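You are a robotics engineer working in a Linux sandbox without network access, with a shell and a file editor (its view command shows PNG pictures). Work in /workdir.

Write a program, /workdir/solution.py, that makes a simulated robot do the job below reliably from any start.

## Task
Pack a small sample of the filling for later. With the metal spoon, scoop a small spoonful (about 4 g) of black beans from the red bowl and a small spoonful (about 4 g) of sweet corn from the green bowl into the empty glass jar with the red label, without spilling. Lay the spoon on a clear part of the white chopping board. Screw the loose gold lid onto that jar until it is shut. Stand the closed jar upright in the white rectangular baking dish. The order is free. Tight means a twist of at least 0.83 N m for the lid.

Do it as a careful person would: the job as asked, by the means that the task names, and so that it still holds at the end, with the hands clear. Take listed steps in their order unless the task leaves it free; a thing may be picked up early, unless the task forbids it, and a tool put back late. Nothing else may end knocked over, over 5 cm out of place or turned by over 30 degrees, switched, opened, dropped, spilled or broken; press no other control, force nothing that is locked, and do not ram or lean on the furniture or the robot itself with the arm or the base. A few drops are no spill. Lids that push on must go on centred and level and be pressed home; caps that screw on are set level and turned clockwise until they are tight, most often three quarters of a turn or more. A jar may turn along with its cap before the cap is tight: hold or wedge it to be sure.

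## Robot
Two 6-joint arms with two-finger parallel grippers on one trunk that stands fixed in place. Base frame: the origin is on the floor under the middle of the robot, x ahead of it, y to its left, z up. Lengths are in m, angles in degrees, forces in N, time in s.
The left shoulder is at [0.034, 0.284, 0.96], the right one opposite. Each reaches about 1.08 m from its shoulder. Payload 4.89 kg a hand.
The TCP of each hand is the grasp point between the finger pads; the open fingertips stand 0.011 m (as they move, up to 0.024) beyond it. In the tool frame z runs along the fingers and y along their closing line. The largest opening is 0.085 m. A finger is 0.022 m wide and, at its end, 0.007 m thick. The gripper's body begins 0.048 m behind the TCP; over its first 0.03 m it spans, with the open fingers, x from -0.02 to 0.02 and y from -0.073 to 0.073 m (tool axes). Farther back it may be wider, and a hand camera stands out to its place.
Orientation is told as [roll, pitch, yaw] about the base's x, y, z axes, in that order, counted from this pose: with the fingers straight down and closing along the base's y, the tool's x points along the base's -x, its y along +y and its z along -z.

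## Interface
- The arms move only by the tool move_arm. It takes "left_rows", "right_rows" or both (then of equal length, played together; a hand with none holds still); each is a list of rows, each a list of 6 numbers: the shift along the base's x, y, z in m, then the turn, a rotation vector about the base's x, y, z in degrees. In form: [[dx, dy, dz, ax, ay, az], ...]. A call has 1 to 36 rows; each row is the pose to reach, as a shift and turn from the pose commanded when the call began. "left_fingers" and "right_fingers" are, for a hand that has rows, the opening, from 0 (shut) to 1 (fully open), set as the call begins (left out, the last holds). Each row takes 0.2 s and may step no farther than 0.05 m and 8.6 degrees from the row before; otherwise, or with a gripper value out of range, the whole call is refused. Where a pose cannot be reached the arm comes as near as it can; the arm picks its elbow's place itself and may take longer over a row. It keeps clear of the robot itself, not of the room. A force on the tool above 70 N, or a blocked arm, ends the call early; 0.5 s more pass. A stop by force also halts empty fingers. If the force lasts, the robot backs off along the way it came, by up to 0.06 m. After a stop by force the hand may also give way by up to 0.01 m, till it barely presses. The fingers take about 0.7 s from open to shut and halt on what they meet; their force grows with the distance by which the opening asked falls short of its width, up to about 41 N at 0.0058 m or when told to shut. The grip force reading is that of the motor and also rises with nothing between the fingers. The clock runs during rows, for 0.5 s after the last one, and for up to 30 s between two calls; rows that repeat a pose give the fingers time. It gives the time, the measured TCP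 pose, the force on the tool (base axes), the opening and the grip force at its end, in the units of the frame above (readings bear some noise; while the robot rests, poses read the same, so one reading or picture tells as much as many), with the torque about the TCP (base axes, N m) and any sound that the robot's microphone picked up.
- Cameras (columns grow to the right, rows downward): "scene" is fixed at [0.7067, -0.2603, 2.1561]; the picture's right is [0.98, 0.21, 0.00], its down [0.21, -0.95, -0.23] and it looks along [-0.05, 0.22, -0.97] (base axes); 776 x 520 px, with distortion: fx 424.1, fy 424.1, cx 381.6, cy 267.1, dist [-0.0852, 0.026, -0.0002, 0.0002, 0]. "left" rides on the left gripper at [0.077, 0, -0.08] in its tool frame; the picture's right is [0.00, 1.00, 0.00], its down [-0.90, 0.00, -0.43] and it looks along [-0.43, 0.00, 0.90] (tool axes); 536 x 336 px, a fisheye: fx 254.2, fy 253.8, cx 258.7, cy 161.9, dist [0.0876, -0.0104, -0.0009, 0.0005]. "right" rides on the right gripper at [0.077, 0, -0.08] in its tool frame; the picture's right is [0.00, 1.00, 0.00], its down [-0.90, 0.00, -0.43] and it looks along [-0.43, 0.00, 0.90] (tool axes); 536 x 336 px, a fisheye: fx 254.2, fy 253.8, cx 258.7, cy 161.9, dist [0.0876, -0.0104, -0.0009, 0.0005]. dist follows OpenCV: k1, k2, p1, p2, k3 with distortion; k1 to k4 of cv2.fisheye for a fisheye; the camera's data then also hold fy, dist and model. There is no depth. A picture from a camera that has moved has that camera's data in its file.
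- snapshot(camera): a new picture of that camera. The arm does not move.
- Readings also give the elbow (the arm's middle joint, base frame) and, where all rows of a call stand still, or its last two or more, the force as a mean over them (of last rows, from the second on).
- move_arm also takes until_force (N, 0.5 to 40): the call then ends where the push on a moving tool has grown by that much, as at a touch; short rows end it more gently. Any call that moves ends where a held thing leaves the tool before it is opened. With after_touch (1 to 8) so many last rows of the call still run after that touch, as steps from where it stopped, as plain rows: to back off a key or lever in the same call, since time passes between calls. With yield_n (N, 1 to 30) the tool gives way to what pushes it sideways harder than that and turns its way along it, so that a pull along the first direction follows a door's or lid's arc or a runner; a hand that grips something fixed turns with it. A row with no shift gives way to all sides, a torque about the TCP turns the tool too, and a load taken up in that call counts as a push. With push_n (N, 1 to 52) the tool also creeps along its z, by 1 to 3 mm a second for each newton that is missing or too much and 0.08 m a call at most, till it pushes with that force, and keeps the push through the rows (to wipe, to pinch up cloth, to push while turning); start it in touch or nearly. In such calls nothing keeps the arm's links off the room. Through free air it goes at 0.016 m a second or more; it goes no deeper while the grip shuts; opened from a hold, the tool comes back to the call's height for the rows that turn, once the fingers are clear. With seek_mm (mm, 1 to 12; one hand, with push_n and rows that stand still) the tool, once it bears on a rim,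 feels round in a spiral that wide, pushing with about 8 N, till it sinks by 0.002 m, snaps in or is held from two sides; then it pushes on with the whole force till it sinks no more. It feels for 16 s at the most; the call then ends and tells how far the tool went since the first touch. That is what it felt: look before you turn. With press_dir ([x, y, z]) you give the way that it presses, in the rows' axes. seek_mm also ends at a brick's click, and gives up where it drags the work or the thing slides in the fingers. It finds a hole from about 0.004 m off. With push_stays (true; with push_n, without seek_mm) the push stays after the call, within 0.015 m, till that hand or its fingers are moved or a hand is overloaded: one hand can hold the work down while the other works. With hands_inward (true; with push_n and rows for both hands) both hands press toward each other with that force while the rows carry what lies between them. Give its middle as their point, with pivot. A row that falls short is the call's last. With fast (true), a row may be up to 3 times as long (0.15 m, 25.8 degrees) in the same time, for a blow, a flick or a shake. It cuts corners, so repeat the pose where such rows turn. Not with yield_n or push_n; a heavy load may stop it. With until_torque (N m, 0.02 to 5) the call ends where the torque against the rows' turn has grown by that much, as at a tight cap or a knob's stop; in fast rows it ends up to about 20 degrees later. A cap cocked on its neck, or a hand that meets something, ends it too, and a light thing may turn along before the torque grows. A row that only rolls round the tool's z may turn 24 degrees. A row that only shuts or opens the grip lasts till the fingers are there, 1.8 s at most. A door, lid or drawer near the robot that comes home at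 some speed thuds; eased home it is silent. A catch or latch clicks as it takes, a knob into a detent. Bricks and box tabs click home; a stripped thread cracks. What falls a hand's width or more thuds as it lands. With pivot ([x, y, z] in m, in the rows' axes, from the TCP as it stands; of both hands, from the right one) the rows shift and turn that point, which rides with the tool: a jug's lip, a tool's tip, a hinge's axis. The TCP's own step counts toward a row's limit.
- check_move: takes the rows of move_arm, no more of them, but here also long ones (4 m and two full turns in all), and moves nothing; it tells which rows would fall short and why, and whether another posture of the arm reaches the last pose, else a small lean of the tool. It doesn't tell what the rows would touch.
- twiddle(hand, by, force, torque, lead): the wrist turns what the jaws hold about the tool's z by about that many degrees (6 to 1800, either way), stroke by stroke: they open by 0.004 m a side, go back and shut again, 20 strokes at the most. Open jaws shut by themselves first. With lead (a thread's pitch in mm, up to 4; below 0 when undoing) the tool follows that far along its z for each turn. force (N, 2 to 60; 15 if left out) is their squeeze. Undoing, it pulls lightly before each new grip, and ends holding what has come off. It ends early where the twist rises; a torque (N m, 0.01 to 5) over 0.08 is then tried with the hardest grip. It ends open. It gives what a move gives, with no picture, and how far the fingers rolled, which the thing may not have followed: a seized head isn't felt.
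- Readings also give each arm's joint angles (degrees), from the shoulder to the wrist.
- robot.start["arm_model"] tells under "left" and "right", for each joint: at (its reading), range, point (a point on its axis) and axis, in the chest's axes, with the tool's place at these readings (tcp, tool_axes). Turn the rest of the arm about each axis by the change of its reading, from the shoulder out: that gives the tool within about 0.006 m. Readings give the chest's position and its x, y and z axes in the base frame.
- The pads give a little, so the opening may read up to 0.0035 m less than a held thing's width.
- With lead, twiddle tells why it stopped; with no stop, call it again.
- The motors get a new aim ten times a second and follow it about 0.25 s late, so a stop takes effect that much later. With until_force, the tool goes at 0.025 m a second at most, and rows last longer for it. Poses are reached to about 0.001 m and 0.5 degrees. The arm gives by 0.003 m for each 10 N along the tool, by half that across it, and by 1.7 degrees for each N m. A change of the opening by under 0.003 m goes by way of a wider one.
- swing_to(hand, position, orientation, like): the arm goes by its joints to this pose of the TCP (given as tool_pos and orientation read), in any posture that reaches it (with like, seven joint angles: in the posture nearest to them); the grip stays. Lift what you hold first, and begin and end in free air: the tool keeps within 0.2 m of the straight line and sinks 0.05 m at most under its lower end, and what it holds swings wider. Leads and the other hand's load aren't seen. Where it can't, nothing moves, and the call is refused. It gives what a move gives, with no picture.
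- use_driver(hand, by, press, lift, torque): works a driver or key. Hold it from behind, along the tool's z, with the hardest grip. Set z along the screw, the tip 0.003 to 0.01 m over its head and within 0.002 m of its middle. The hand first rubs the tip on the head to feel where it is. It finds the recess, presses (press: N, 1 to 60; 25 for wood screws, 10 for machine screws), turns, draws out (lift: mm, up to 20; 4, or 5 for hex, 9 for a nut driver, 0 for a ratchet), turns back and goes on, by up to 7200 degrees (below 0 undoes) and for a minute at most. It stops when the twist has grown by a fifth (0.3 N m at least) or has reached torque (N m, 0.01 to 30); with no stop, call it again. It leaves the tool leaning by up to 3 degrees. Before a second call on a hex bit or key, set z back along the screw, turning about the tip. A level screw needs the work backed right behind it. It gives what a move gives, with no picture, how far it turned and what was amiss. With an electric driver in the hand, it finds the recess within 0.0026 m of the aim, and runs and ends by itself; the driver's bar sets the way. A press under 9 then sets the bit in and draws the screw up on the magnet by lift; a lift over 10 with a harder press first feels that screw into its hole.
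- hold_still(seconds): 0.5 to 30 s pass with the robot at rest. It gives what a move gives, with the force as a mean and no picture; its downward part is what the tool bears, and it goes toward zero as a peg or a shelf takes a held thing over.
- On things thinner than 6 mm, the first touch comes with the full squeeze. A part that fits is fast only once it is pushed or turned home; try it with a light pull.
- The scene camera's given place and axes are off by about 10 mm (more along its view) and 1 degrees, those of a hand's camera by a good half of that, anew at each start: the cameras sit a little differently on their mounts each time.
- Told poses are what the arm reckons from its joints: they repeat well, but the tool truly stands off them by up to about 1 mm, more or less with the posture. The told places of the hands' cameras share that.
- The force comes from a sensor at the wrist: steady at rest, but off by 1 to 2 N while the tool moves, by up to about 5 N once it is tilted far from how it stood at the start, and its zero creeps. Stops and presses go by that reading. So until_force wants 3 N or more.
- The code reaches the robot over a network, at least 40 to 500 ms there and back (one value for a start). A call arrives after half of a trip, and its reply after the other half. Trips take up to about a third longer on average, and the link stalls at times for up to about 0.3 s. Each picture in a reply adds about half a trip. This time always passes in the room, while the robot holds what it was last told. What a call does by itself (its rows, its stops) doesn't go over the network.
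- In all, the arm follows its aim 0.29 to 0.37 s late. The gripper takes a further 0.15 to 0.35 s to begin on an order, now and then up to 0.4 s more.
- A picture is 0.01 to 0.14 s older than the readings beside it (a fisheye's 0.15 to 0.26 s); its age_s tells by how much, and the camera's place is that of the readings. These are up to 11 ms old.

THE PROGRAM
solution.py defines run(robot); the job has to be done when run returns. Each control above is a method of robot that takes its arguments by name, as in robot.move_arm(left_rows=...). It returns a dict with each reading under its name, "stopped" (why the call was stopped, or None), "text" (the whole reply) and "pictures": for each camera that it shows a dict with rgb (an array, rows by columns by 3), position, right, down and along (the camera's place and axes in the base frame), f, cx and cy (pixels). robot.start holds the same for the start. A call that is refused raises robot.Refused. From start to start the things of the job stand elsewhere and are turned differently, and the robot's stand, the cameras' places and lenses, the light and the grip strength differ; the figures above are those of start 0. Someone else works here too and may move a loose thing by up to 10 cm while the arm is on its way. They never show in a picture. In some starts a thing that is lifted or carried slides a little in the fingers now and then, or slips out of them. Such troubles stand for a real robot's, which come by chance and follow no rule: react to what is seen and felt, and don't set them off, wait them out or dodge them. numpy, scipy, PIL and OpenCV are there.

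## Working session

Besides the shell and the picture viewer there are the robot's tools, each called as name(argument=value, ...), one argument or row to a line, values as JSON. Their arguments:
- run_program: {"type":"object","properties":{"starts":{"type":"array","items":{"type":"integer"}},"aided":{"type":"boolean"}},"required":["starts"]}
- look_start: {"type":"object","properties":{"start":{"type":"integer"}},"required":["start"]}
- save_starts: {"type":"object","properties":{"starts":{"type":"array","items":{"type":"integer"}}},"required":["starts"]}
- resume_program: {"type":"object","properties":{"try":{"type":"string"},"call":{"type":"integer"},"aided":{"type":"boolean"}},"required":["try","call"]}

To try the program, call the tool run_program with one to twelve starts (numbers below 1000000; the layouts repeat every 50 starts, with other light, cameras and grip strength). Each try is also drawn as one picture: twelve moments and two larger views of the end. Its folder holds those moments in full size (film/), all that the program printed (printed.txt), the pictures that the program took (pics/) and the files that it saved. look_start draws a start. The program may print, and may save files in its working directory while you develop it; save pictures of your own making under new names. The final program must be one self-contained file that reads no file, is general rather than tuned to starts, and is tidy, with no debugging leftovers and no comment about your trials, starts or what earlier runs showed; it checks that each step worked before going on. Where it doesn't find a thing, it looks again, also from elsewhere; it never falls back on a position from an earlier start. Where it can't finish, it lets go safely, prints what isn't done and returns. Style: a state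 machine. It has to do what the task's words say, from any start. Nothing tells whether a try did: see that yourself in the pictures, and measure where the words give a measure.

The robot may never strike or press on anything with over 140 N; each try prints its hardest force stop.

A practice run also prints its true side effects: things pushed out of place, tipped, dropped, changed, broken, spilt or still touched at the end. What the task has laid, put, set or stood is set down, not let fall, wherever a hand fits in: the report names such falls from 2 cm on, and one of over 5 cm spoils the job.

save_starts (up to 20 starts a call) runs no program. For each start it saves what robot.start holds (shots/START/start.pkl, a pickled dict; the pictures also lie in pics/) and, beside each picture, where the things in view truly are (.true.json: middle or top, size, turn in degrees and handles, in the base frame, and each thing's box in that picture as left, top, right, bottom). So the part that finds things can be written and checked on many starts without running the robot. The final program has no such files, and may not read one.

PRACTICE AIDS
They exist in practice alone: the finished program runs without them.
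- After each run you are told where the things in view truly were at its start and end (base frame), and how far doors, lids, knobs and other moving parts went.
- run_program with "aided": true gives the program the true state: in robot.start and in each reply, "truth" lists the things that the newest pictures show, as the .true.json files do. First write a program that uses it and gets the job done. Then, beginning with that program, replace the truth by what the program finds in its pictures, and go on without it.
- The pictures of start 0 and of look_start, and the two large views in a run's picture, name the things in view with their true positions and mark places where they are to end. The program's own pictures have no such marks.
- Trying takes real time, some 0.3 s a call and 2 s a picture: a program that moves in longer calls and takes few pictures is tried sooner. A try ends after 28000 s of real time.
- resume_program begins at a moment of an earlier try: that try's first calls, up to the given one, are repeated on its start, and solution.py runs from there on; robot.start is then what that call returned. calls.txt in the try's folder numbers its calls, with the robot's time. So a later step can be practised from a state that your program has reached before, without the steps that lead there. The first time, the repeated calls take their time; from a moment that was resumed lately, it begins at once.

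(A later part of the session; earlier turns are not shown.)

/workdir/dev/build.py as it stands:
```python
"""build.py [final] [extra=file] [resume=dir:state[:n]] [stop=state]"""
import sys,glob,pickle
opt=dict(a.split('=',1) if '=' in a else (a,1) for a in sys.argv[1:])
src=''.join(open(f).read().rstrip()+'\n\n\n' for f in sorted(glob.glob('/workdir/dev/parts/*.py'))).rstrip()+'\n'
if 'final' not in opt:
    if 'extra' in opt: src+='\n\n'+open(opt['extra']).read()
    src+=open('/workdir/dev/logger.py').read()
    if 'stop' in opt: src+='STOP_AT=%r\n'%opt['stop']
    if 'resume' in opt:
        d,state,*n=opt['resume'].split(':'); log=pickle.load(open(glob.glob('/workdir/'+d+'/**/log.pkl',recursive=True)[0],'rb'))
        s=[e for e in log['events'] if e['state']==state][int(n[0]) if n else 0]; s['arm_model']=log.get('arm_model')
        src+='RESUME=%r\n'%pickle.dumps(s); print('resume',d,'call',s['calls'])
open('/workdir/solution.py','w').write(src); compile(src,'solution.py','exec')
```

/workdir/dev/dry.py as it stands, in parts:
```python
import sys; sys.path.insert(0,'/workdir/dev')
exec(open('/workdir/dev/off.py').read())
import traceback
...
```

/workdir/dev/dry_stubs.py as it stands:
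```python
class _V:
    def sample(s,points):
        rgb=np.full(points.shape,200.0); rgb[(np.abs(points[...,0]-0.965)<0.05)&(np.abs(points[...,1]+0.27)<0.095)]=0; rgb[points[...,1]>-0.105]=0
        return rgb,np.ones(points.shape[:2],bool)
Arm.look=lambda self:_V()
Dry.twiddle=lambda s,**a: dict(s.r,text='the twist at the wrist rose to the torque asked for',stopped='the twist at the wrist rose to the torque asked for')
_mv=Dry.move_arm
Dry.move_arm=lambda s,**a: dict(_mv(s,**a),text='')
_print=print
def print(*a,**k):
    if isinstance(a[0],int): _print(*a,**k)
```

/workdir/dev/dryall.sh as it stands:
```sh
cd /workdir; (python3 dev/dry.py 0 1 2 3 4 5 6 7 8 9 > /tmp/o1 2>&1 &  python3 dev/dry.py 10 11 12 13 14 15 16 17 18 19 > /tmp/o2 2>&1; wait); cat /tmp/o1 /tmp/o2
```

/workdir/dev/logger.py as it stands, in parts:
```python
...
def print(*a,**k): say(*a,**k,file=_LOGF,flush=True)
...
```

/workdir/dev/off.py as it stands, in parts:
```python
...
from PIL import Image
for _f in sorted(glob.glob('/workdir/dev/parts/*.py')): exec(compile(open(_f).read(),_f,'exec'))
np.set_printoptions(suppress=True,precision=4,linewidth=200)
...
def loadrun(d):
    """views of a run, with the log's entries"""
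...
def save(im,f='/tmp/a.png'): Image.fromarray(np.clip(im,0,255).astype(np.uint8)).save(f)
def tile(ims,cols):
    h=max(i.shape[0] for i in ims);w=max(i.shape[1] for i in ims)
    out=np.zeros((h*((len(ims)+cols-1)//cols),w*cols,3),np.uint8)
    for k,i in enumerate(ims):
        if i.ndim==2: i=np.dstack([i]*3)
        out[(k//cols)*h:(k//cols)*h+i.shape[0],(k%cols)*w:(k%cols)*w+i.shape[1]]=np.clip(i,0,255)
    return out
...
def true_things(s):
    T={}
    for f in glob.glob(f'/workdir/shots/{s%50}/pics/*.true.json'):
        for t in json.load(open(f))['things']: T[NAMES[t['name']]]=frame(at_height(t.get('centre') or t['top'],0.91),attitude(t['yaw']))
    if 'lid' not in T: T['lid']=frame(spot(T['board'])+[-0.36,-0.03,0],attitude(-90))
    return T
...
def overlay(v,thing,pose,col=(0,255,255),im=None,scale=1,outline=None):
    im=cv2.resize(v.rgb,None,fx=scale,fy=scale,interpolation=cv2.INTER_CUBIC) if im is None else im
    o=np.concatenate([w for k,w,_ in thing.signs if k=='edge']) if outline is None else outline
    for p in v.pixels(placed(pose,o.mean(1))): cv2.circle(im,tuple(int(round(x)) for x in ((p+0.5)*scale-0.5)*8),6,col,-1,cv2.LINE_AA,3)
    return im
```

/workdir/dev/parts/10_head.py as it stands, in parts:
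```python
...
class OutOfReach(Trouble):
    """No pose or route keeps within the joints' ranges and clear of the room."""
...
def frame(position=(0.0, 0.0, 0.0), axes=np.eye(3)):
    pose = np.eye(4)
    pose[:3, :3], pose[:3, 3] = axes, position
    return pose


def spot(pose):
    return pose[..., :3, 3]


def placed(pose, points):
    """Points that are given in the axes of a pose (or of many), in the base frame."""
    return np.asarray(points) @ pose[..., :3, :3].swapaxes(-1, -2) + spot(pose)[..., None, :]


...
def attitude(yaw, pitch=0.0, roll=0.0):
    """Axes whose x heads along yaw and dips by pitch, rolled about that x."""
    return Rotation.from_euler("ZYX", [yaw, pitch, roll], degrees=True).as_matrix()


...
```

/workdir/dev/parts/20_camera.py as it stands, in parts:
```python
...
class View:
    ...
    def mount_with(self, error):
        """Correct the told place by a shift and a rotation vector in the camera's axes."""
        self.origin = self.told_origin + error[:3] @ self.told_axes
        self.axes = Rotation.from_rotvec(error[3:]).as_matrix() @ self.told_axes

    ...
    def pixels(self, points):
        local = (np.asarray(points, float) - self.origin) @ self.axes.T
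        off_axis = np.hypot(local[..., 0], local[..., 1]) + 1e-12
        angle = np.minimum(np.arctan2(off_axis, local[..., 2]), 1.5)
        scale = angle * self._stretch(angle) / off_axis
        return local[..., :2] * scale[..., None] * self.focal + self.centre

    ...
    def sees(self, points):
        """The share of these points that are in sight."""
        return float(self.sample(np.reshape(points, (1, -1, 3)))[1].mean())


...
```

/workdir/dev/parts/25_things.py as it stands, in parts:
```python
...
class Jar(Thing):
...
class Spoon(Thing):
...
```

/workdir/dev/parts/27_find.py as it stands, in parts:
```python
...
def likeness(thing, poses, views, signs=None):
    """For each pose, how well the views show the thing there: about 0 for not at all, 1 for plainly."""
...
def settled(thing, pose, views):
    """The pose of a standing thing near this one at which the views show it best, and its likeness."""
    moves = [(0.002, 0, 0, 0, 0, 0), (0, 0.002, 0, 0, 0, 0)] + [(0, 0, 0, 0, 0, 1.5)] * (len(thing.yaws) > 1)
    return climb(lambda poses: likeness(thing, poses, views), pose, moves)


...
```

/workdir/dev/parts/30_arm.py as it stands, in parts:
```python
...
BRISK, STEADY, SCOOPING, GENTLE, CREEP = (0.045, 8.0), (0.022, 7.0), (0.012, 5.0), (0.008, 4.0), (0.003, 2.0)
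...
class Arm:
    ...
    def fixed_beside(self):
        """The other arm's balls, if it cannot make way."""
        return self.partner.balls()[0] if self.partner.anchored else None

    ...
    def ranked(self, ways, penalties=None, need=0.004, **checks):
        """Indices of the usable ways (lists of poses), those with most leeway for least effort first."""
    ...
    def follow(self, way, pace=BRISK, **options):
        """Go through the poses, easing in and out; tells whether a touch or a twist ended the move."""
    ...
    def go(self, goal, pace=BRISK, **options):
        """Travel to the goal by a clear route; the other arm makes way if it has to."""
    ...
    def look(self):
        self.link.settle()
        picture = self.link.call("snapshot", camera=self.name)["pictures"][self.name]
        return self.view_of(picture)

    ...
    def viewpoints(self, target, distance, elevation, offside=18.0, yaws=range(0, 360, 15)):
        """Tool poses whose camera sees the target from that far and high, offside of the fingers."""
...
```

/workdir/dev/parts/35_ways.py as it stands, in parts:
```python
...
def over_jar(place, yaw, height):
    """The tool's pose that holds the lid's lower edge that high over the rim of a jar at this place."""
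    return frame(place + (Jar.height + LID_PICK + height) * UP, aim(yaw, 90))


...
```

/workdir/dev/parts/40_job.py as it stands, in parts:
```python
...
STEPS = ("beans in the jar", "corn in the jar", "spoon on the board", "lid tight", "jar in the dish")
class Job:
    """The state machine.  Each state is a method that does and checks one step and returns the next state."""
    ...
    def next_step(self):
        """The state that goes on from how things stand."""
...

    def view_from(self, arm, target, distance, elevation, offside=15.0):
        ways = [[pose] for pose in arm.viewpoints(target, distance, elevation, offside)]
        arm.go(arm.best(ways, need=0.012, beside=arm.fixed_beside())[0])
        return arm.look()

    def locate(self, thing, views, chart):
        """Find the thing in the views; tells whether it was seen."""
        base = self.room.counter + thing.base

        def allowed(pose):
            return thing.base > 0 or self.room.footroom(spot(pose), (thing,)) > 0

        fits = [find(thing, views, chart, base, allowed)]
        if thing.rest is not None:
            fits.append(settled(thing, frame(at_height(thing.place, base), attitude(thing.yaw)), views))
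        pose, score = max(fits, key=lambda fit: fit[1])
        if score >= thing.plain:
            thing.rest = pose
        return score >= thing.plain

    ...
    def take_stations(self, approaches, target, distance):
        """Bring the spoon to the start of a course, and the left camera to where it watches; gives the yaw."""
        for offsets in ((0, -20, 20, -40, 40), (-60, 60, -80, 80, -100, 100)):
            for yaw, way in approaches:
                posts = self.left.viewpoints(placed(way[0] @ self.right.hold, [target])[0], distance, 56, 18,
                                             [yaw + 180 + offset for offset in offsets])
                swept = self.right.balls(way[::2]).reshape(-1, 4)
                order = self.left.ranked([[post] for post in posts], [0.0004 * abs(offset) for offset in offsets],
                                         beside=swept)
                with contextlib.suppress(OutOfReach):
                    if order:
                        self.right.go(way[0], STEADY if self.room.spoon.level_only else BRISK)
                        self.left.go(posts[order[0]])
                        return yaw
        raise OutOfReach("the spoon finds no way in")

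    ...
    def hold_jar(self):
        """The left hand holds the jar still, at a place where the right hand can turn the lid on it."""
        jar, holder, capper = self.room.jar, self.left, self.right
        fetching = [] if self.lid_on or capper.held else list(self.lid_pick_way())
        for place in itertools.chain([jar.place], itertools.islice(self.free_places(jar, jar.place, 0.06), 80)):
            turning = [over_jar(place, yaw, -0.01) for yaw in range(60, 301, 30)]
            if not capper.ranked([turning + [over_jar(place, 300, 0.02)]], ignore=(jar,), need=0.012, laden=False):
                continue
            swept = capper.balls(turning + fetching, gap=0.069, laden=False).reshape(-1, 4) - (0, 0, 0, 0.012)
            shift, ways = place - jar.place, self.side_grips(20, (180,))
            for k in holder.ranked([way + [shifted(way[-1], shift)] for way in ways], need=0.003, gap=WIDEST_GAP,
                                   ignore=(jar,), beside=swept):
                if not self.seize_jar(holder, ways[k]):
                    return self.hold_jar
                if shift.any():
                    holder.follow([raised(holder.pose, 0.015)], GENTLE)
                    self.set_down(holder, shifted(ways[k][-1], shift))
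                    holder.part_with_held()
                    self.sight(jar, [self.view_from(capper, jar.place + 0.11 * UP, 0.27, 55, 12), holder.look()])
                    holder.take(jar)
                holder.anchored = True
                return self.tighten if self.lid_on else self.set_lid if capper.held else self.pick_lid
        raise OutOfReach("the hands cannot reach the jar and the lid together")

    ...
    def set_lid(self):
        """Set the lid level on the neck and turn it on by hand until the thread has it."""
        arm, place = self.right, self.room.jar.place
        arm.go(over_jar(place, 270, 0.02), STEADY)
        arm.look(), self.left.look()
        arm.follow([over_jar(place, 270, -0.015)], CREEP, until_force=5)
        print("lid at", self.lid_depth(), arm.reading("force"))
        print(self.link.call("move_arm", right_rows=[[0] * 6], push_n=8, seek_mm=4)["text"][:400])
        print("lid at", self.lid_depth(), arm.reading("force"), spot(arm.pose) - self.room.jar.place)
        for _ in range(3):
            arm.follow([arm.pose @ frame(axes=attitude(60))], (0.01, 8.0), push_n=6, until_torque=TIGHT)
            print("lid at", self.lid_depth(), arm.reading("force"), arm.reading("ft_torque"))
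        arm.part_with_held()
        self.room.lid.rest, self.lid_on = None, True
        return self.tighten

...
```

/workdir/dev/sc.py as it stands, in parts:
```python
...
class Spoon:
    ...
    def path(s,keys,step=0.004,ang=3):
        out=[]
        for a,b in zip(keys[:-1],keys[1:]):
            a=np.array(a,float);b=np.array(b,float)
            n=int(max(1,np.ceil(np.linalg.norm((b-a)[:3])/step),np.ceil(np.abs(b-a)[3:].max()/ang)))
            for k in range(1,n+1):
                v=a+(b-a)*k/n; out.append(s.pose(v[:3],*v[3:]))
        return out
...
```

```bash
cd /workdir; python3 - <<'E'
p='dev/parts/40_job.py'; s=open(p).read()
s=s.replace("""        arm.go(over_jar(place, 270, 0.02), STEADY)
        arm.look(), self.left.look()
""","""        arm.go(over_jar(place, 270, 0.03), STEADY)
        arm.look(), self.left.look()
        arm.follow([over_jar(place, 270, 0.004)], GENTLE)
""")
s=s.replace("turning + [over_jar(place, 300, 0.02)]","turning + [over_jar(place, 270, 0.03)]")
s=s.replace("""                                         beside=swept)
                with contextlib""","""                                         need=0.002, beside=swept)
                with contextlib""")
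open(p,'w').write(s)
E
time sh dev/dryall.sh
```

```text
0 survey 116 | pick_spoo 25 | pass_spoo 51 | scoop 69 | pour 62 | scoop 46 | pour 87 | lay_spoon 70 | hold_jar 45 | pick_lid 29 | set_lid 71 | tighten 27 | FAIL grip_jar: the right hand finds no pose with room enough
1 survey 116 | pick_spoo 39 | pass_spoo 61 | scoop 61 | pour 60 | scoop 45 | pour 70 | lay_spoon 70 | hold_jar 42 | pick_lid 31 | set_lid 70 | tighten 28 | grip_jar 74 | carry_jar 108
2 survey 117 | pick_spoo 53 | pass_spoo 82 | scoop 64 | pour 69 | scoop 45 | pour 82 | lay_spoon 65 | hold_jar 41 | pick_lid 32 | set_lid 70 | tighten 29 | grip_jar 75 | carry_jar 100
3 survey 118 | pick_spoo 57 | pass_spoo 80 | scoop 75 | pour 61 | scoop 48 | pour 72 | lay_spoon 66 | hold_jar 43 | pick_lid 31 | set_lid 72 | tighten 28 | grip_jar 74 | carry_jar 106
4 survey 117 | pick_spoo 28 | pass_spoo 52 | scoop 80 | pour 61 | scoop 46 | pour 72 | lay_spoon 62 | hold_jar 41 | pick_lid 31 | set_lid 71 | tighten 28 | FAIL grip_jar: the right hand finds no pose with room enough
5 survey 117 | pick_spoo 26 | pass_spoo 50 | scoop 65 | pour 70 | scoop 46 | pour 88 | lay_spoon 62 | hold_jar 42 | pick_lid 32 | set_lid 71 | tighten 29 | grip_jar 72 | carry_jar 100
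6 survey 115 | pick_spoo 42 | pass_spoo 65 | scoop 63 | pour 60 | scoop 49 | pour 70 | lay_spoon 71 | hold_jar 43 | pick_lid 31 | set_lid 73 | tighten 30 | grip_jar 78 | carry_jar 113
7 survey 114 | pick_spoo 31 | pass_spoo 53 | scoop 69 | pour 73 | scoop 50 | pour 64 | lay_spoon 69 | hold_jar 59 | pick_lid 29 | set_lid 67 | tighten 24 | grip_jar 54 | carry_jar 110
8 survey 113 | pick_spoo 25 | pass_spoo 46 | scoop 109 | pour 84 | scoop 51 | pour 65 | lay_spoon 73 | hold_jar 61 | pick_lid 37 | set_lid 66 | tighten 28 | grip_jar 57 | carry_jar 106
9 survey 116 | pick_spoo 43 | pass_spoo 66 | scoop 70 | pour 59 | scoop 47 | pour 81 | lay_spoon 96 | hold_jar 52 | pick_lid 29 | set_lid 69 | tighten 28 | grip_jar 108 | carry_jar 110
10 survey 113 | pick_spoo 57 | pass_spoo 81 | scoop 65 | pour 65 | scoop 47 | pour 78 | lay_spoon 72 | hold_jar 75 | pick_lid 31 | set_lid 75 | tighten 30 | grip_jar 64 | carry_jar 104
11 survey 115 | pick_spoo 26 | pass_spoo 46 | scoop 62 | pour 62 | scoop 44 | pour 84 | lay_spoon 67 | hold_jar 42 | pick_lid 31 | set_lid 70 | tighten 28 | grip_jar 74 | carry_jar 106
12 survey 116 | pick_spoo 46 | pass_spoo 68 | scoop 67 | pour 71 | scoop 44 | pour 71 | lay_spoon 65 | hold_jar 43 | pick_lid 31 | set_lid 70 | tighten 27 | grip_jar 75 | carry_jar 98
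13 survey 120 | pick_spoo 26 | pass_spoo 48 | scoop 71 | pour 62 | scoop 52 | pour 74 | lay_spoon 68 | hold_jar 45 | pick_lid 29 | set_lid 71 | tighten 28 | FAIL grip_jar: the right hand finds no pose with room enough
14 survey 112 | pick_spoo 29 | pass_spoo 51 | scoop 62 | pour 73 | scoop 44 | pour 111 | lay_spoon 70 | hold_jar 44 | pick_lid 31 | set_lid 67 | tighten 26 | grip_jar 71 | carry_jar 106
15 survey 117 | pick_spoo 27 | pass_spoo 48 | scoop 68 | pour 65 | scoop 45 | pour 85 | lay_spoon 65 | hold_jar 44 | pick_lid 31 | set_lid 70 | tighten 28 | grip_jar 76 | carry_jar 108
16 survey 115 | pick_spoo 43 | pass_spoo 66 | scoop 64 | pour 72 | scoop 46 | pour 75 | lay_spoon 68 | hold_jar 43 | pick_lid 31 | set_lid 71 | tighten 28 | grip_jar 69 | carry_jar 99
17 survey 117 | pick_spoo 46 | pass_spoo 69 | scoop 66 | pour 68 | scoop 49 | pour 58 | lay_spoon 66 | hold_jar 59 | pick_lid 34 | set_lid 71 | tighten 24 | grip_jar 51 | carry_jar 103
18 survey 117 | pick_spoo 41 | pass_spoo 63 | scoop 65 | pour 69 | scoop 47 | pour 90 | lay_spoon 61 | hold_jar 41 | pick_lid 32 | set_lid 69 | tighten 28 | grip_jar 71 | carry_jar 100
19 survey 118 | pick_spoo 24 | pass_spoo 46 | scoop 68 | pour 58 | scoop 45 | pour 151 | lay_spoon 68 | hold_jar 77 | pick_lid 31 | set_lid 72 | tighten 29 | grip_jar 61 | carry_jar 103
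real	0m58.276s
user	1m53.153s
sys	0m1.143s
```

```bash
cd /workdir; python3 - <<'E'
p='dev/parts/40_job.py'; s=open(p).read()
old=s[s.index("    def view_from("):s.index("    def locate(")]
new='''    def view_from(self, arm, target, distance, elevation, offside=15.0):
        """A picture of the target from about that far and high."""
        for stretch, tilt in ((1.0, 0), (1.0, 12), (1.0, -12), (1.3, 0), (1.3, 12), (1.3, -15), (1.6, -20)):
            poses = arm.viewpoints(target, stretch * distance, min(elevation + tilt, 90), offside)
            for k in arm.ranked([[pose] for pose in poses], need=0.012, beside=arm.fixed_beside())[:3]:
                with contextlib.suppress(OutOfReach):
                    arm.go(poses[k])
                    return arm.look()
        raise OutOfReach(f"the {arm.name} hand finds no place to look from")

'''
s=s.replace(old,new)
open(p,'w').write(s)
E
python3 dev/dry.py 0 4 13
cat > dev/x_lid.py <<'E'
_survey=Job.survey
def survey(self):
    _survey(self); self.done|=set(STEPS[:3]); self.to_scoop=[]
    return self.next_step()
Job.survey=survey
E
python3 dev/build.py extra=dev/x_lid.py
```

```text
0 survey 116 | pick_spoo 25 | pass_spoo 51 | scoop 69 | pour 62 | scoop 46 | pour 87 | lay_spoon 70 | hold_jar 45 | pick_lid 29 | set_lid 71 | tighten 27 | grip_jar 71 | carry_jar 104
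4 survey 117 | pick_spoo 28 | pass_spoo 52 | scoop 80 | pour 61 | scoop 46 | pour 72 | lay_spoon 62 | hold_jar 41 | pick_lid 31 | set_lid 71 | tighten 28 | grip_jar 72 | carry_jar 100
13 survey 120 | pick_spoo 26 | pass_spoo 48 | scoop 71 | pour 62 | scoop 52 | pour 74 | lay_spoon 68 | hold_jar 45 | pick_lid 29 | set_lid 71 | tighten 28 | grip_jar 72 | carry_jar 106
```

run_program(
  starts=[50,60],
  aided=true,
)

```text
start 50: the program ran to its end; ended at 264 s after 108 calls; force stops 0; side effects: none; picture: runs/016_start50/film.png
truly, at the start (base frame, m): spoon middle [0.528, 0.421, 0.919], turned 85.0 degrees; bean bowl middle [0.582, 0.153, 0.947], turned -169.0 degrees; sauce jar middle [0.566, 0.024, 0.989], turned 94.0 degrees; corn bowl middle [0.667, -0.171, 0.946], turned 27.0 degrees; chopping board top [0.96, -0.27, 0.919], turned -88.0 degrees; dish top [0.941, 0.169, 0.916], turned 78.0 degrees; lid middle [0.6, -0.3, 0.917], turned -90.0 degrees
truly, at the end (base frame, m): spoon middle [0.528, 0.421, 0.919], turned 85.0 degrees; bean bowl middle [0.582, 0.153, 0.947], turned -169.0 degrees; sauce jar middle [0.918, 0.172, 0.995], turned 65.0 degrees; corn bowl middle [0.667, -0.171, 0.946], turned 27.0 degrees; chopping board top [0.96, -0.27, 0.919], turned -88.0 degrees; dish top [0.941, 0.169, 0.916], turned 78.0 degrees
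truly, parts that move: top drawer unit drawer slides from 0 (shut) to 475 (open) mm: 0 at the start, 0 to 0 on the way, 0 at the end; second drawer unit drawer slides from 0 (shut) to 475 (open) mm: 0 at the start, 0 to 0 on the way, 0 at the end; dial turns from 0 (shut) to 355 (open) degrees: 0 at the start, 0 to 0 on the way, 0 at the end
['beans in the jar', 'corn in the jar', 'jar in the dish', 'lid tight', 'spoon on the board']

start 60: the program ran to its end; ended at 197 s after 74 calls; force stops 0; side effects: none; picture: runs/016_start60/film.png
truly, at the start (base frame, m): spoon middle [0.657, 0.524, 0.919], turned -5.0 degrees; bean bowl middle [0.595, 0.359, 0.947], turned 6.0 degrees; sauce jar middle [0.646, 0.152, 0.989], turned 171.0 degrees; corn bowl middle [0.697, -0.122, 0.946], turned 11.0 degrees; chopping board top [0.96, -0.27, 0.919], turned -88.0 degrees; dish top [0.949, 0.213, 0.916], turned 66.0 degrees; lid middle [0.6, -0.3, 0.917], turned -90.0 degrees
truly, at the end (base frame, m): spoon middle [0.657, 0.524, 0.919], turned -5.0 degrees; bean bowl middle [0.595, 0.359, 0.947], turned 6.0 degrees; sauce jar middle [0.646, 0.152, 0.989], turned 171.0 degrees; corn bowl middle [0.697, -0.122, 0.946], turned 11.0 degrees; chopping board top [0.96, -0.27, 0.919], turned -88.0 degrees; dish top [0.949, 0.213, 0.916], turned 66.0 degrees; baking dish middle [0.949, 0.213, 0.94], turned 66.0 degrees; corn tortilla middle [0.87, 0.602, 0.917], its own corners [[0.797, 0.631, 0.917], [0.842, 0.531, 0.917], [0.941, 0.573, 0.917], [0.898, 0.671, 0.917]], 100% lying open
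truly, parts that move: top drawer unit drawer slides from 0 (shut) to 475 (open) mm: 0 at the start, 0 to 0 on the way, 0 at the end
['beans in the jar', 'corn in the jar', 'spoon on the board']
```

```bash
cd /workdir; cut -c1-260 runs/016_start50/log.txt; echo ------; cut -c1-260 runs/016_start60/log.txt
```

```text
== survey t=0 call=0
  calibrated z 0.9097 1564 [-5.8  2.3 -4.8  4.7  0.6  5.5] [ 2.   5.4 -9.8  6.9 -6.  -6.8]
  35 locate board True views [8, 9] best 1.10 rest 0.77 0.70 0.67 [ 0.9606 -0.2512] 92 err [ 0.6 18.8]
  35 locate dish True views [8, 9] best 1.07 rest 0.47 0.45 0.44 [0.9394 0.1671] 79 err [-1.6 -1.9]
  35 locate bean bowl True views [8, 9] best 1.25 rest 0.46 0.44 0.40 [0.5825 0.1505] 0 err [ 0.5 -2.5]
  35 locate corn bowl True views [8, 9] best 1.34 rest 0.55 0.54 0.51 [ 0.6678 -0.173 ] 0 err [ 0.7 -2. ]
  35 locate jar True views [8, 9] best 0.76 rest 0.35 0.34 0.28 [0.567  0.0223] 0 err [ 1.  -1.7]
  35 locate lid True views [8, 9] best 0.97 rest 0.58 0.39 0.33 [ 0.6    -0.3045] 0 err [ 0.  -4.5]
  35 locate spoon True views [8, 9] best 1.05 rest 0.98 0.90 0.87 [0.8682 0.8072] -5 err [340.2 386.2]
== hold_jar t=35 call=18
  58 locate jar False views [10, 11] best 0.59 rest 0.59 0.38 0.30 
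hold_jar: the jar is not to be seen at its place
== recover t=58 call=22
  74 locate jar True views [12] best 1.04 rest 1.04 0.40 0.37 [0.5658 0.021 ] 0 err [-0.2 -3. ]
== hold_jar t=74 call=31
  82 locate jar False views [13, 14] best 0.60 rest 0.60 0.33 0.29 
hold_jar: the jar is not to be seen at its place
== recover t=82 call=35
  98 locate jar True views [15] best 1.02 rest 1.02 0.40 0.38 [0.5658 0.0213] 0 err [-0.2 -2.7]
== hold_jar t=98 call=44
  106 locate jar False views [16, 17] best 0.60 rest 0.60 0.44 0.36 
hold_jar: the jar is not to be seen at its place
== recover t=106 call=48
  122 locate jar True views [18] best 1.02 rest 1.02 0.42 0.35 [0.5658 0.0213] 0 err [-0.2 -2.7]
== hold_jar t=122 call=57
  130 locate jar True views [19, 20] best 0.60 rest 0.60 0.31 0.25 [0.5682 0.0233] 0 err [ 2.2 -0.7]
  136 locate jar True views [21, 22] best 0.67 rest 0.66 0.55 0.31 [0.5702 0.0228] 0 err [3.2 0.8]
== pick_lid t=136 call=65
  143 locate lid True views [23] best 1.18 rest 1.18 0.11 0.10 [ 0.599 -0.3  ] 0 err [-1.  0.]
== set_lid t=151 call=72
  162 stop [move_arm] stopped in row 5 (right hand): the force on the tool changed by as muc L [0.5763 0.03   1.002 ] [ 0.8  1.5 -0.5] R [0.5699 0.0222 1.0899] [-0.2  0.6  1.4]
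lid at 0.00031429277302041925 [-0.2  0.6  1.4]
  168 stop [move_arm] stopped in row 1 (right hand): it sank and bears again, or is held fro L [0.5766 0.0303 1.002 ] [ 0.7  1.5 -0.9] R [0.5674 0.0205 1.0823] [0.1 0.  0.5]
t: 168.3
left_tool_pos: [0.5766, 0.0303, 1.002]
left_orientation: [-0.1, -70.3, -139.7]
left_force: [0.7, 1.5, -0.9]
left_mean force: [0.59, 1.48, -0.96]
left_ft_torque: [-0.04, 0.12, 0.1]
left_finger_gap: 0.0748
left_finger_force: 40.0
left_joint angles: [8.8, 43.5, 0.0, 60.9, 42.9, 44.7, -158.8]
left_elbow: [0.348, 0.3681, 1.268]
right_tool_pos: [0.5674, 0.0205, 1.0823]
right_orientation: [0.4, 
lid at 0.007944927882701958 [0.1 0.  0.5] [-0.0027 -0.0025  0.1726]
lid at 0.008775229544833563 [-2.8  0.8  3.8] [ 0.15 -0.05  0.09]
lid at 0.009239707481316639 [-2.4  4.6  5.1] [ 0.4  -0.19  0.07]
lid at 0.009937527890094389 [0.3 3.7 5. ] [-0.07 -0.52  0.07]
== tighten t=176 call=81
  202 stop [twiddle] the twist at the wrist rose to the torque asked for L [0.5765 0.0303 1.0018] [-0.3  0.9 -0.7] R [0.5664 0.0243 1.0807] [0.2 0.2 0. ]
t: 202.2
left_tool_pos: [0.5765, 0.0303, 1.0018]
left_orientation: [-0.2, -70.3, -139.6]
left_force: [-0.3, 0.9, -0.7]
left_mean force: [-0.36, 1.23, -0.88]
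left_ft_torque: [0.02, 0.06, 0.11]
left_finger_gap: 0.0732
left_finger_force: 32.0
left_joint angles: [8.8, 43.4, 0.0, 60.9, 43.0, 44.7, -158.7 lid at 0.00934413071685114
== grip_jar t=212 call=87
  216 locate dish True views [27] best 1.20 rest 1.20 0.65 0.59 [0.9394 0.1658] 78 err [-1.6 -3.2]
  228 locate jar True views [28, 29] best 0.91 rest 0.91 0.53 0.44 [0.5651 0.0208] 0 err [1.1 1.8]
  234 locate jar True views [30, 31] best 0.65 rest 0.65 0.50 0.48 [0.5654 0.02  ] 0 err [2.4 0. ]
== carry_jar t=234 call=97
  251 stop [move_arm] stopped in row 10 (left hand): the force on the tool changed by as muc L [0.9139 0.1697 1.0126] [-0.3  1.8 -0.1] R [ 0.3897 -0.4801  1.2391] [-0.8 -0.6 -1. ]
  260 locate jar True views [33] best 1.24 rest 1.24 0.73 0.39 [0.9184 0.1676] -20 err [ 0.4 -4.4]
end t=264
------
== survey t=0 call=0
  calibrated z 0.9095 1924 [  3.7   5.8  14.7 -18.7   6.5  -4. ] [-1.4  2.2 -2.9  1.6  0.7  6.5]
  42 locate board True views [8, 9] best 1.12 rest 0.79 0.66 0.64 [ 0.9602 -0.2495] 92 err [ 0.2 20.5]
  42 locate dish True views [8, 9] best 1.08 rest 0.45 0.44 0.43 [0.9494 0.213 ] 66 err [0.4 0. ]
  42 locate bean bowl True views [8, 9] best 1.39 rest 0.48 0.39 0.35 [0.5965 0.3588] 0 err [ 1.5 -0.2]
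  42 locate corn bowl True views [8, 9] best 1.31 rest 0.56 0.49 0.49 [ 0.698  -0.1222] 0 err [ 1.  -0.2]
  42 locate jar True views [8, 9] best 0.97 rest 0.33 0.30 0.22 [0.6477 0.151 ] 0 err [ 1.7 -1. ]
  42 locate lid True views [8, 9] best 0.97 rest 0.67 0.41 0.37 [ 0.5988 -0.3022] 0 err [-1.2 -2.2]
  42 locate spoon True views [8, 9] best 0.96 rest 0.85 0.76 0.71 [0.6611 0.5234] -5 err [ 4.1 -0.6]
== hold_jar t=42 call=18
  67 locate jar False views [10, 11] best 0.38 rest 0.38 0.25 0.21 
hold_jar: the jar is not to be seen at its place
== recover t=67 call=22
  88 locate jar True views [12] best 0.76 rest 0.76 0.43 0.29 [0.6465 0.1503] 0 err [ 0.5 -1.7]
== hold_jar t=88 call=31
  99 locate jar False views [13, 14] best 0.34 rest 0.34 0.23 0.21 
hold_jar: the jar is not to be seen at its place
== recover t=99 call=35
  120 locate jar True views [15] best 0.81 rest 0.81 0.43 0.31 [0.6465 0.1505] 0 err [ 0.5 -1.5]
== hold_jar t=120 call=44
  131 locate jar False views [16, 17] best 0.34 rest 0.34 0.26 0.23 
hold_jar: the jar is not to be seen at its place
== recover t=131 call=48
  152 locate jar True views [18] best 0.80 rest 0.80 0.44 0.29 [0.6467 0.1503] 0 err [ 0.7 -1.7]
== hold_jar t=152 call=57
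  163 locate jar False views [19, 20] best 0.33 rest 0.33 0.24 0.23 
hold_jar: the jar is not to be seen at its place
== recover t=163 call=61
  184 locate jar True views [21] best 0.79 rest 0.79 0.46 0.31 [0.647  0.1505] 0 err [ 1.  -1.5]
== hold_jar t=184 call=70
  195 locate jar False views [22, 23] best 0.34 rest 0.34 0.25 0.20 
hold_jar: the jar is not to be seen at its place
== give_up t=195 call=74
Not done: lid tight, jar in the dish
end t=195
```

View /workdir/runs/016_start50/film.png

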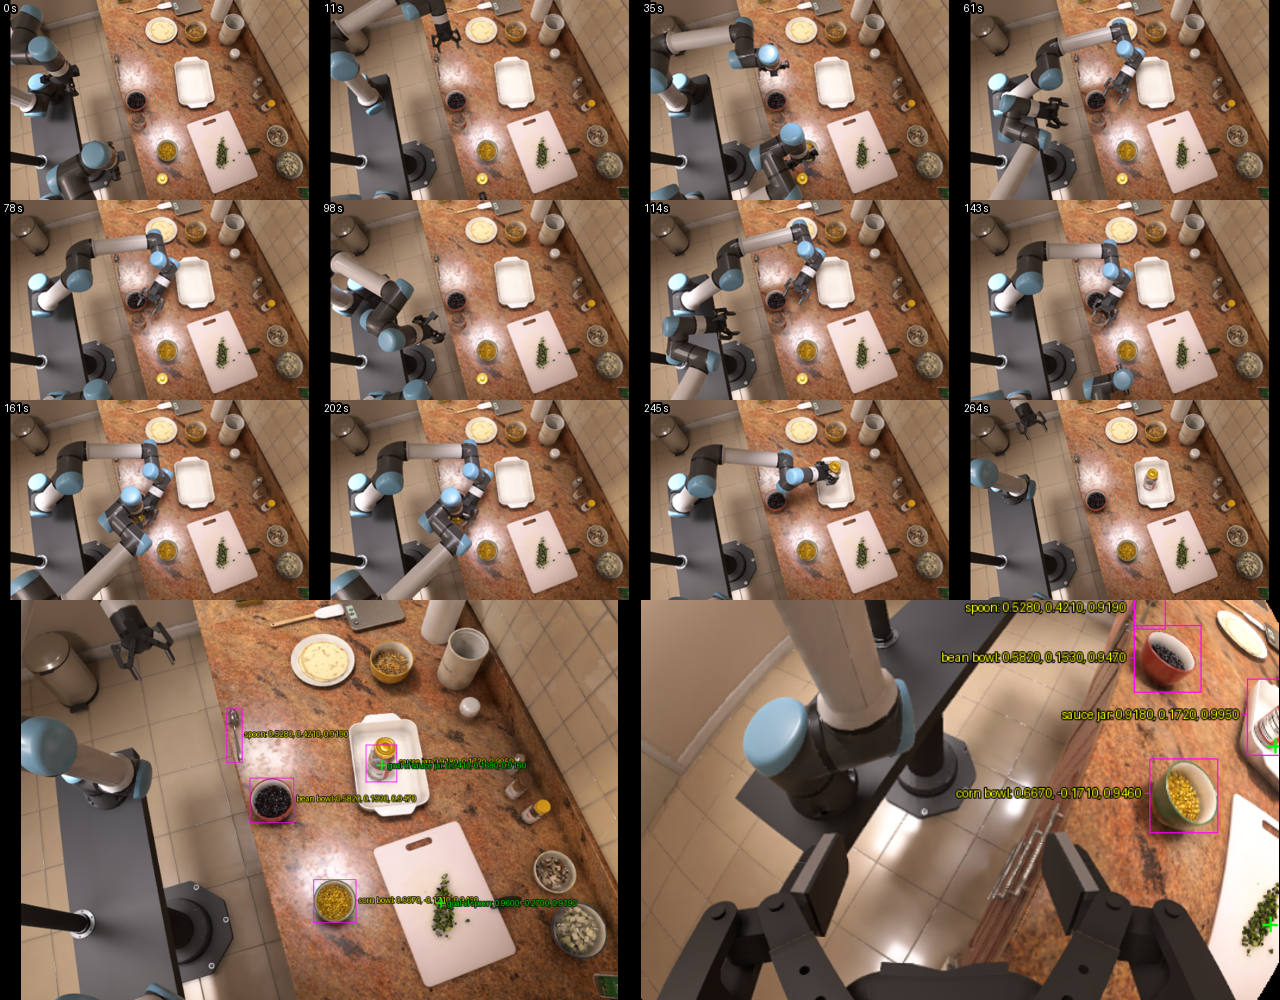

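```bash
cd /workdir; cat > /tmp/t20.py <<'E'
import sys; sys.path.insert(0,'/workdir/dev')
exec(open('/workdir/dev/off.py').read())
ims=[]
for d,idx in (('runs/016_start50',[10,11,21,22,24,25,26,29,31]),('runs/016_start60',[10,11,12])):
    vs,log=loadrun(d); T=true_things(int(d[-2:]))
    for i in idx:
        v=vs[i]; J=Jar()
        s=likeness(J,T['jar'][None],[v])[0]
        im=v.rgb.copy(); cv2.putText(im,'%s %d %s %.2f'%(d[-2:],i,v.hand,s),(40,20),0,0.6,(0,255,0),2); ims.append(im)
save(tile(ims,3))
E
python3 /tmp/t20.py
```

```text
(no output)
```

View /tmp/a.png

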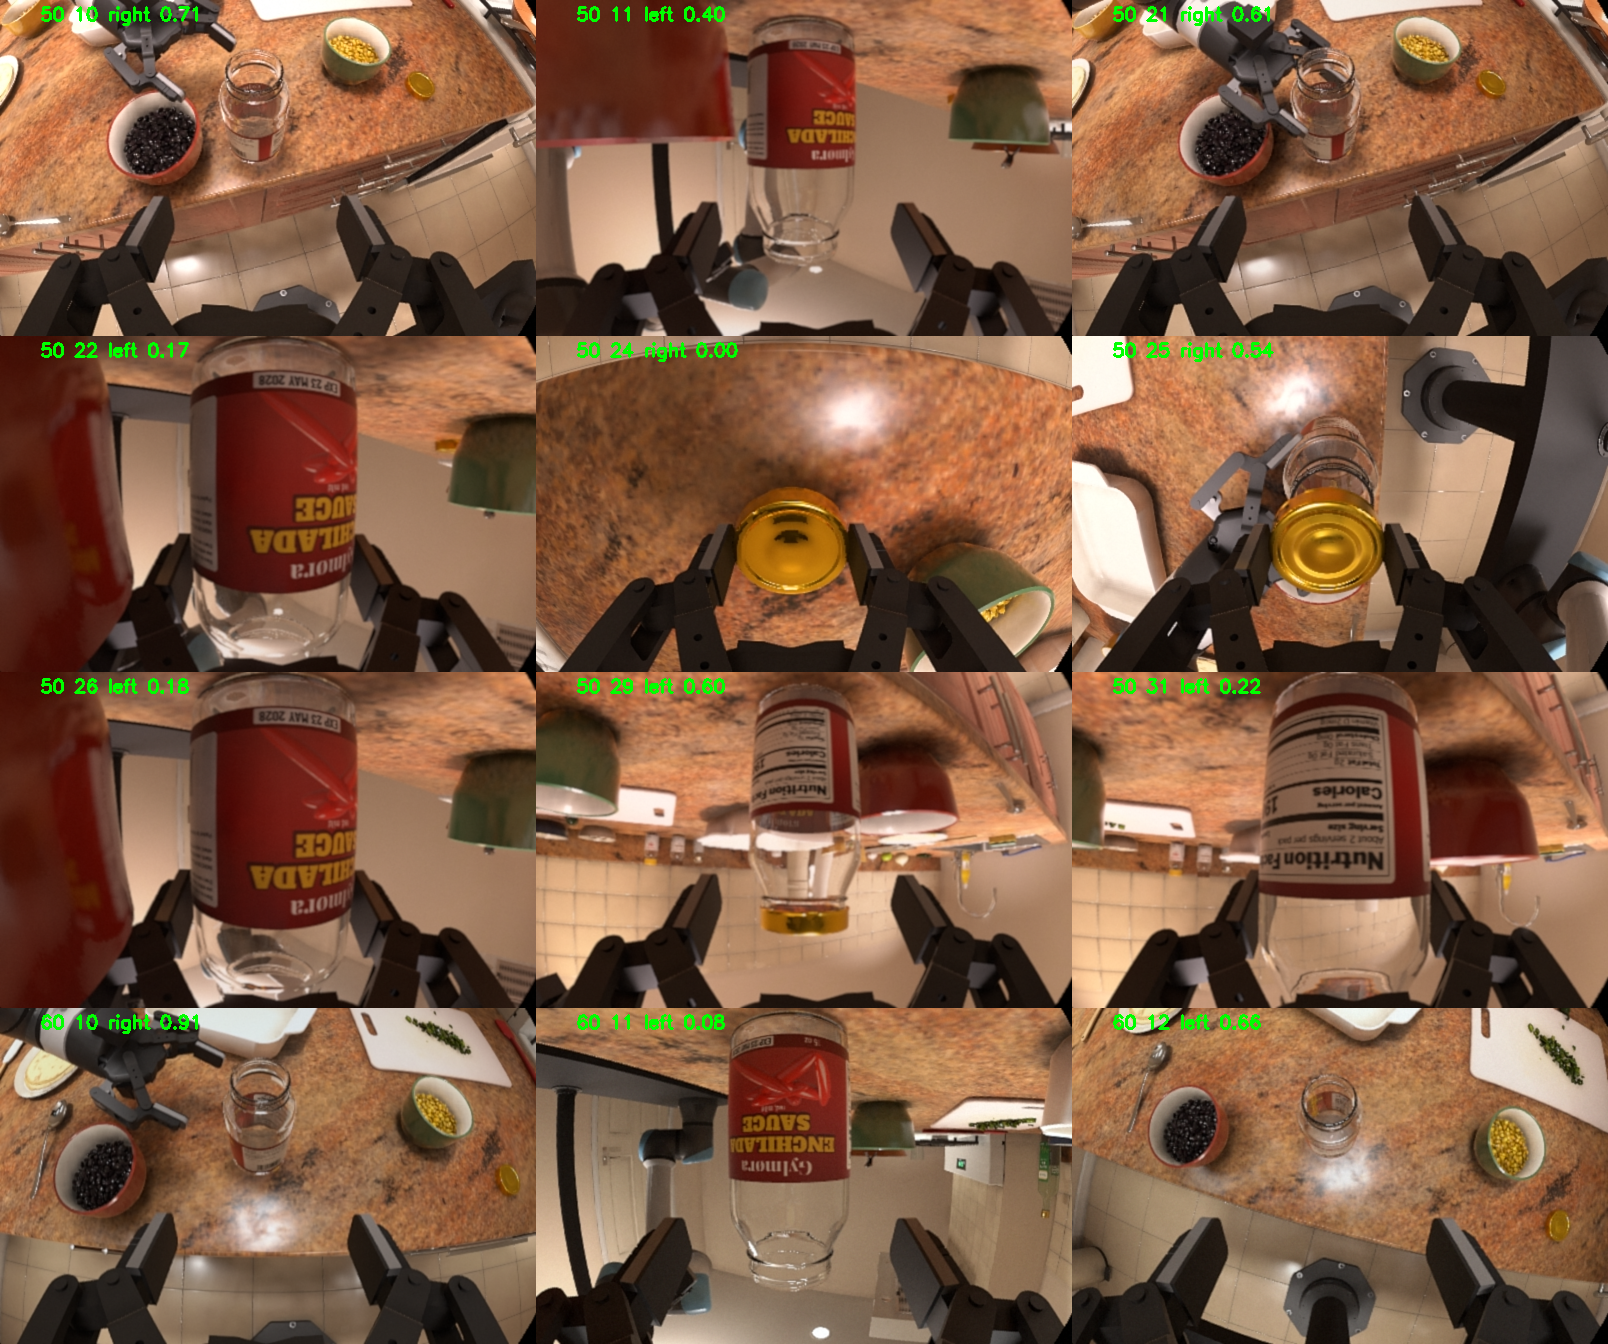

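```bash
cd /workdir; cat > /tmp/t21.py <<'E'
import sys; sys.path.insert(0,'/workdir/dev')
exec(open('/workdir/dev/off.py').read())
vs,log=loadrun('runs/016_start50'); vs10=vs[:10]
for v in vs10: v.mount_with(vs[10 if v.hand=='right' else 11].log['err'])
T=true_things(50); S=Spoon()
F=frame((0.8682,0.8072,0.9097),attitude(-5))
ims=[]
for P in (F,settled(S,T['spoon'],vs10)[0]):
    print(likeness(S,P[None],vs10), [round(float(likeness(S,P[None],vs10,[(k,w,1.0)])[0]),2) for k,w,_ in S.signs])
    for i,v in enumerate(vs10):
        if v.sees(placed(P,Spoon.edge))>0.3:
            print(i,round(np.linalg.norm(v.origin-spot(P)),2),round(v.sees(placed(P,Spoon.edge)),2),[round(float(likeness(S,P[None],[v],[(k,w,1.0)])[0]),2) for k,w,_ in S.signs])
            im=overlay(v,S,P,scale=3); c=(v.pixels(spot(P))*3).astype(int); x0,y0=np.clip(c-200,0,None); ims.append(im[y0:y0+400,x0:x0+400])
save(tile(ims,4))
E
python3 /tmp/t21.py; cat /tmp/t10.py; ls -la /tmp/data.pkl
```

```text
[1.0452] [0.68, 0.67, 1.0, 1.0, 0.66, 0.23, 0.0]
0 1.0 0.35 [0.0, 0.64, 0.0, 0.0, 0.41, 0.01, 0.0]
1 1.19 0.7 [0.61, 0.29, 1.0, 1.0, 0.04, 0.53, 0.0]
2 0.67 0.7 [0.48, 0.67, 0.74, 0.74, 0.82, 0.16, 0.0]
[0.977] [0.42, 0.56, 0.74, 0.15, 0.87, 0.18, 0.0]
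0 0.59 1.0 [0.48, 0.48, 0.68, 0.18, 0.42, 0.0, 0.0]
1 0.76 1.0 [0.37, 0.48, 0.67, 0.2, 0.55, 0.0, 0.0]
2 0.41 1.0 [0.48, 0.47, 0.81, 0.15, 0.99, 0.34, 0.0]
4 0.39 1.0 [0.37, 0.68, 0.73, 0.14, 0.99, 0.21, 0.0]
8 0.4 0.8 [0.39, 0.6, 0.73, 0.13, 0.91, 0.13, 0.0]
import sys,os; sys.path.insert(0,'/workdir/dev')
exec(open('/workdir/dev/off.py').read())
D=dataset(); room=Room(0.91); ch=Chart((0.38,-0.58),(1.1,0.72),0.0025)
def ev(th,n,views,chart,T,allowed):
    fits=[settled(th,p,views) for p in itertools.islice(filter(allowed,proposals(th,views,chart,0.91)),6)]
    per=360 if n=='spoon' else 180
    ok=lambda p: apart(spot(p),spot(T))<0.01 and (len(th.yaws)==1 or abs((bearing(p[:3,0])-bearing(T[:3,0])+per/2)%per-per/2)<8)
    good=[(s,p,i) for i,(p,s) in enumerate(fits) if ok(p)]; bad=max([(s,tuple(spot(p)[:2].round(2))) for p,s in fits if not ok(p)],default=(0,0))
    if good:
        s,p,i=max(good,key=lambda x:x[0]); return s,bad[0],(spot(p)-spot(T))[:2]*1000,bad[1]
    return -likeness(th,T[None],views)[0],bad[0],np.zeros(2),bad[1]
def report(th,n,tags):
    for tag in tags:
        R=[]
        for k,vs in D.items():
            rm=Room(0.91)
            for m,p in true_things(k).items():
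                if m!=n: getattr(rm,m).rest=p@frame((-0.02*(m=='board'),0,0))
            allowed=lambda p: rm.clearance(np.array([[*(spot(p)+UP*0.005),0.0]]))>0.004
            if tag=='survey': views=vs[:8]; T=true_things(k)[n]; chart=ch
            else:
                views=[v for v in vs if v.tag==tag]
                if not views: continue
                t=[x for x in views[0].log['truth'] if NAMES.get(x['name'])==n and (n!='board' or 'top' in x)]
                if not t: continue
                T=frame(at_height(t[0].get('centre') or t[0]['top'],0.91),attitude(t[0]['yaw'])); chart=Chart.around(spot(T)+[0.01,0.013,0],0.13,0.0025)
            if n=='board': T=T@frame((-0.02,0,0))
            R.append(ev(th,n,views,chart,T,allowed))
        print('  %-5s %-10s'%(n,tag),' '.join('%.2f/%.2f'%r[:2] for r in R),'| err',' '.join('%.1f'%np.hypot(*r[2]) for r in R))
if __name__=='__main__':
  for n in sys.argv[1:]: report(getattr(room,n),n,['survey',n]+['spoon near']*(n=='spoon'))
-rw-r--r-- 1 agent agent 968381 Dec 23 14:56 /tmp/data.pkl
```

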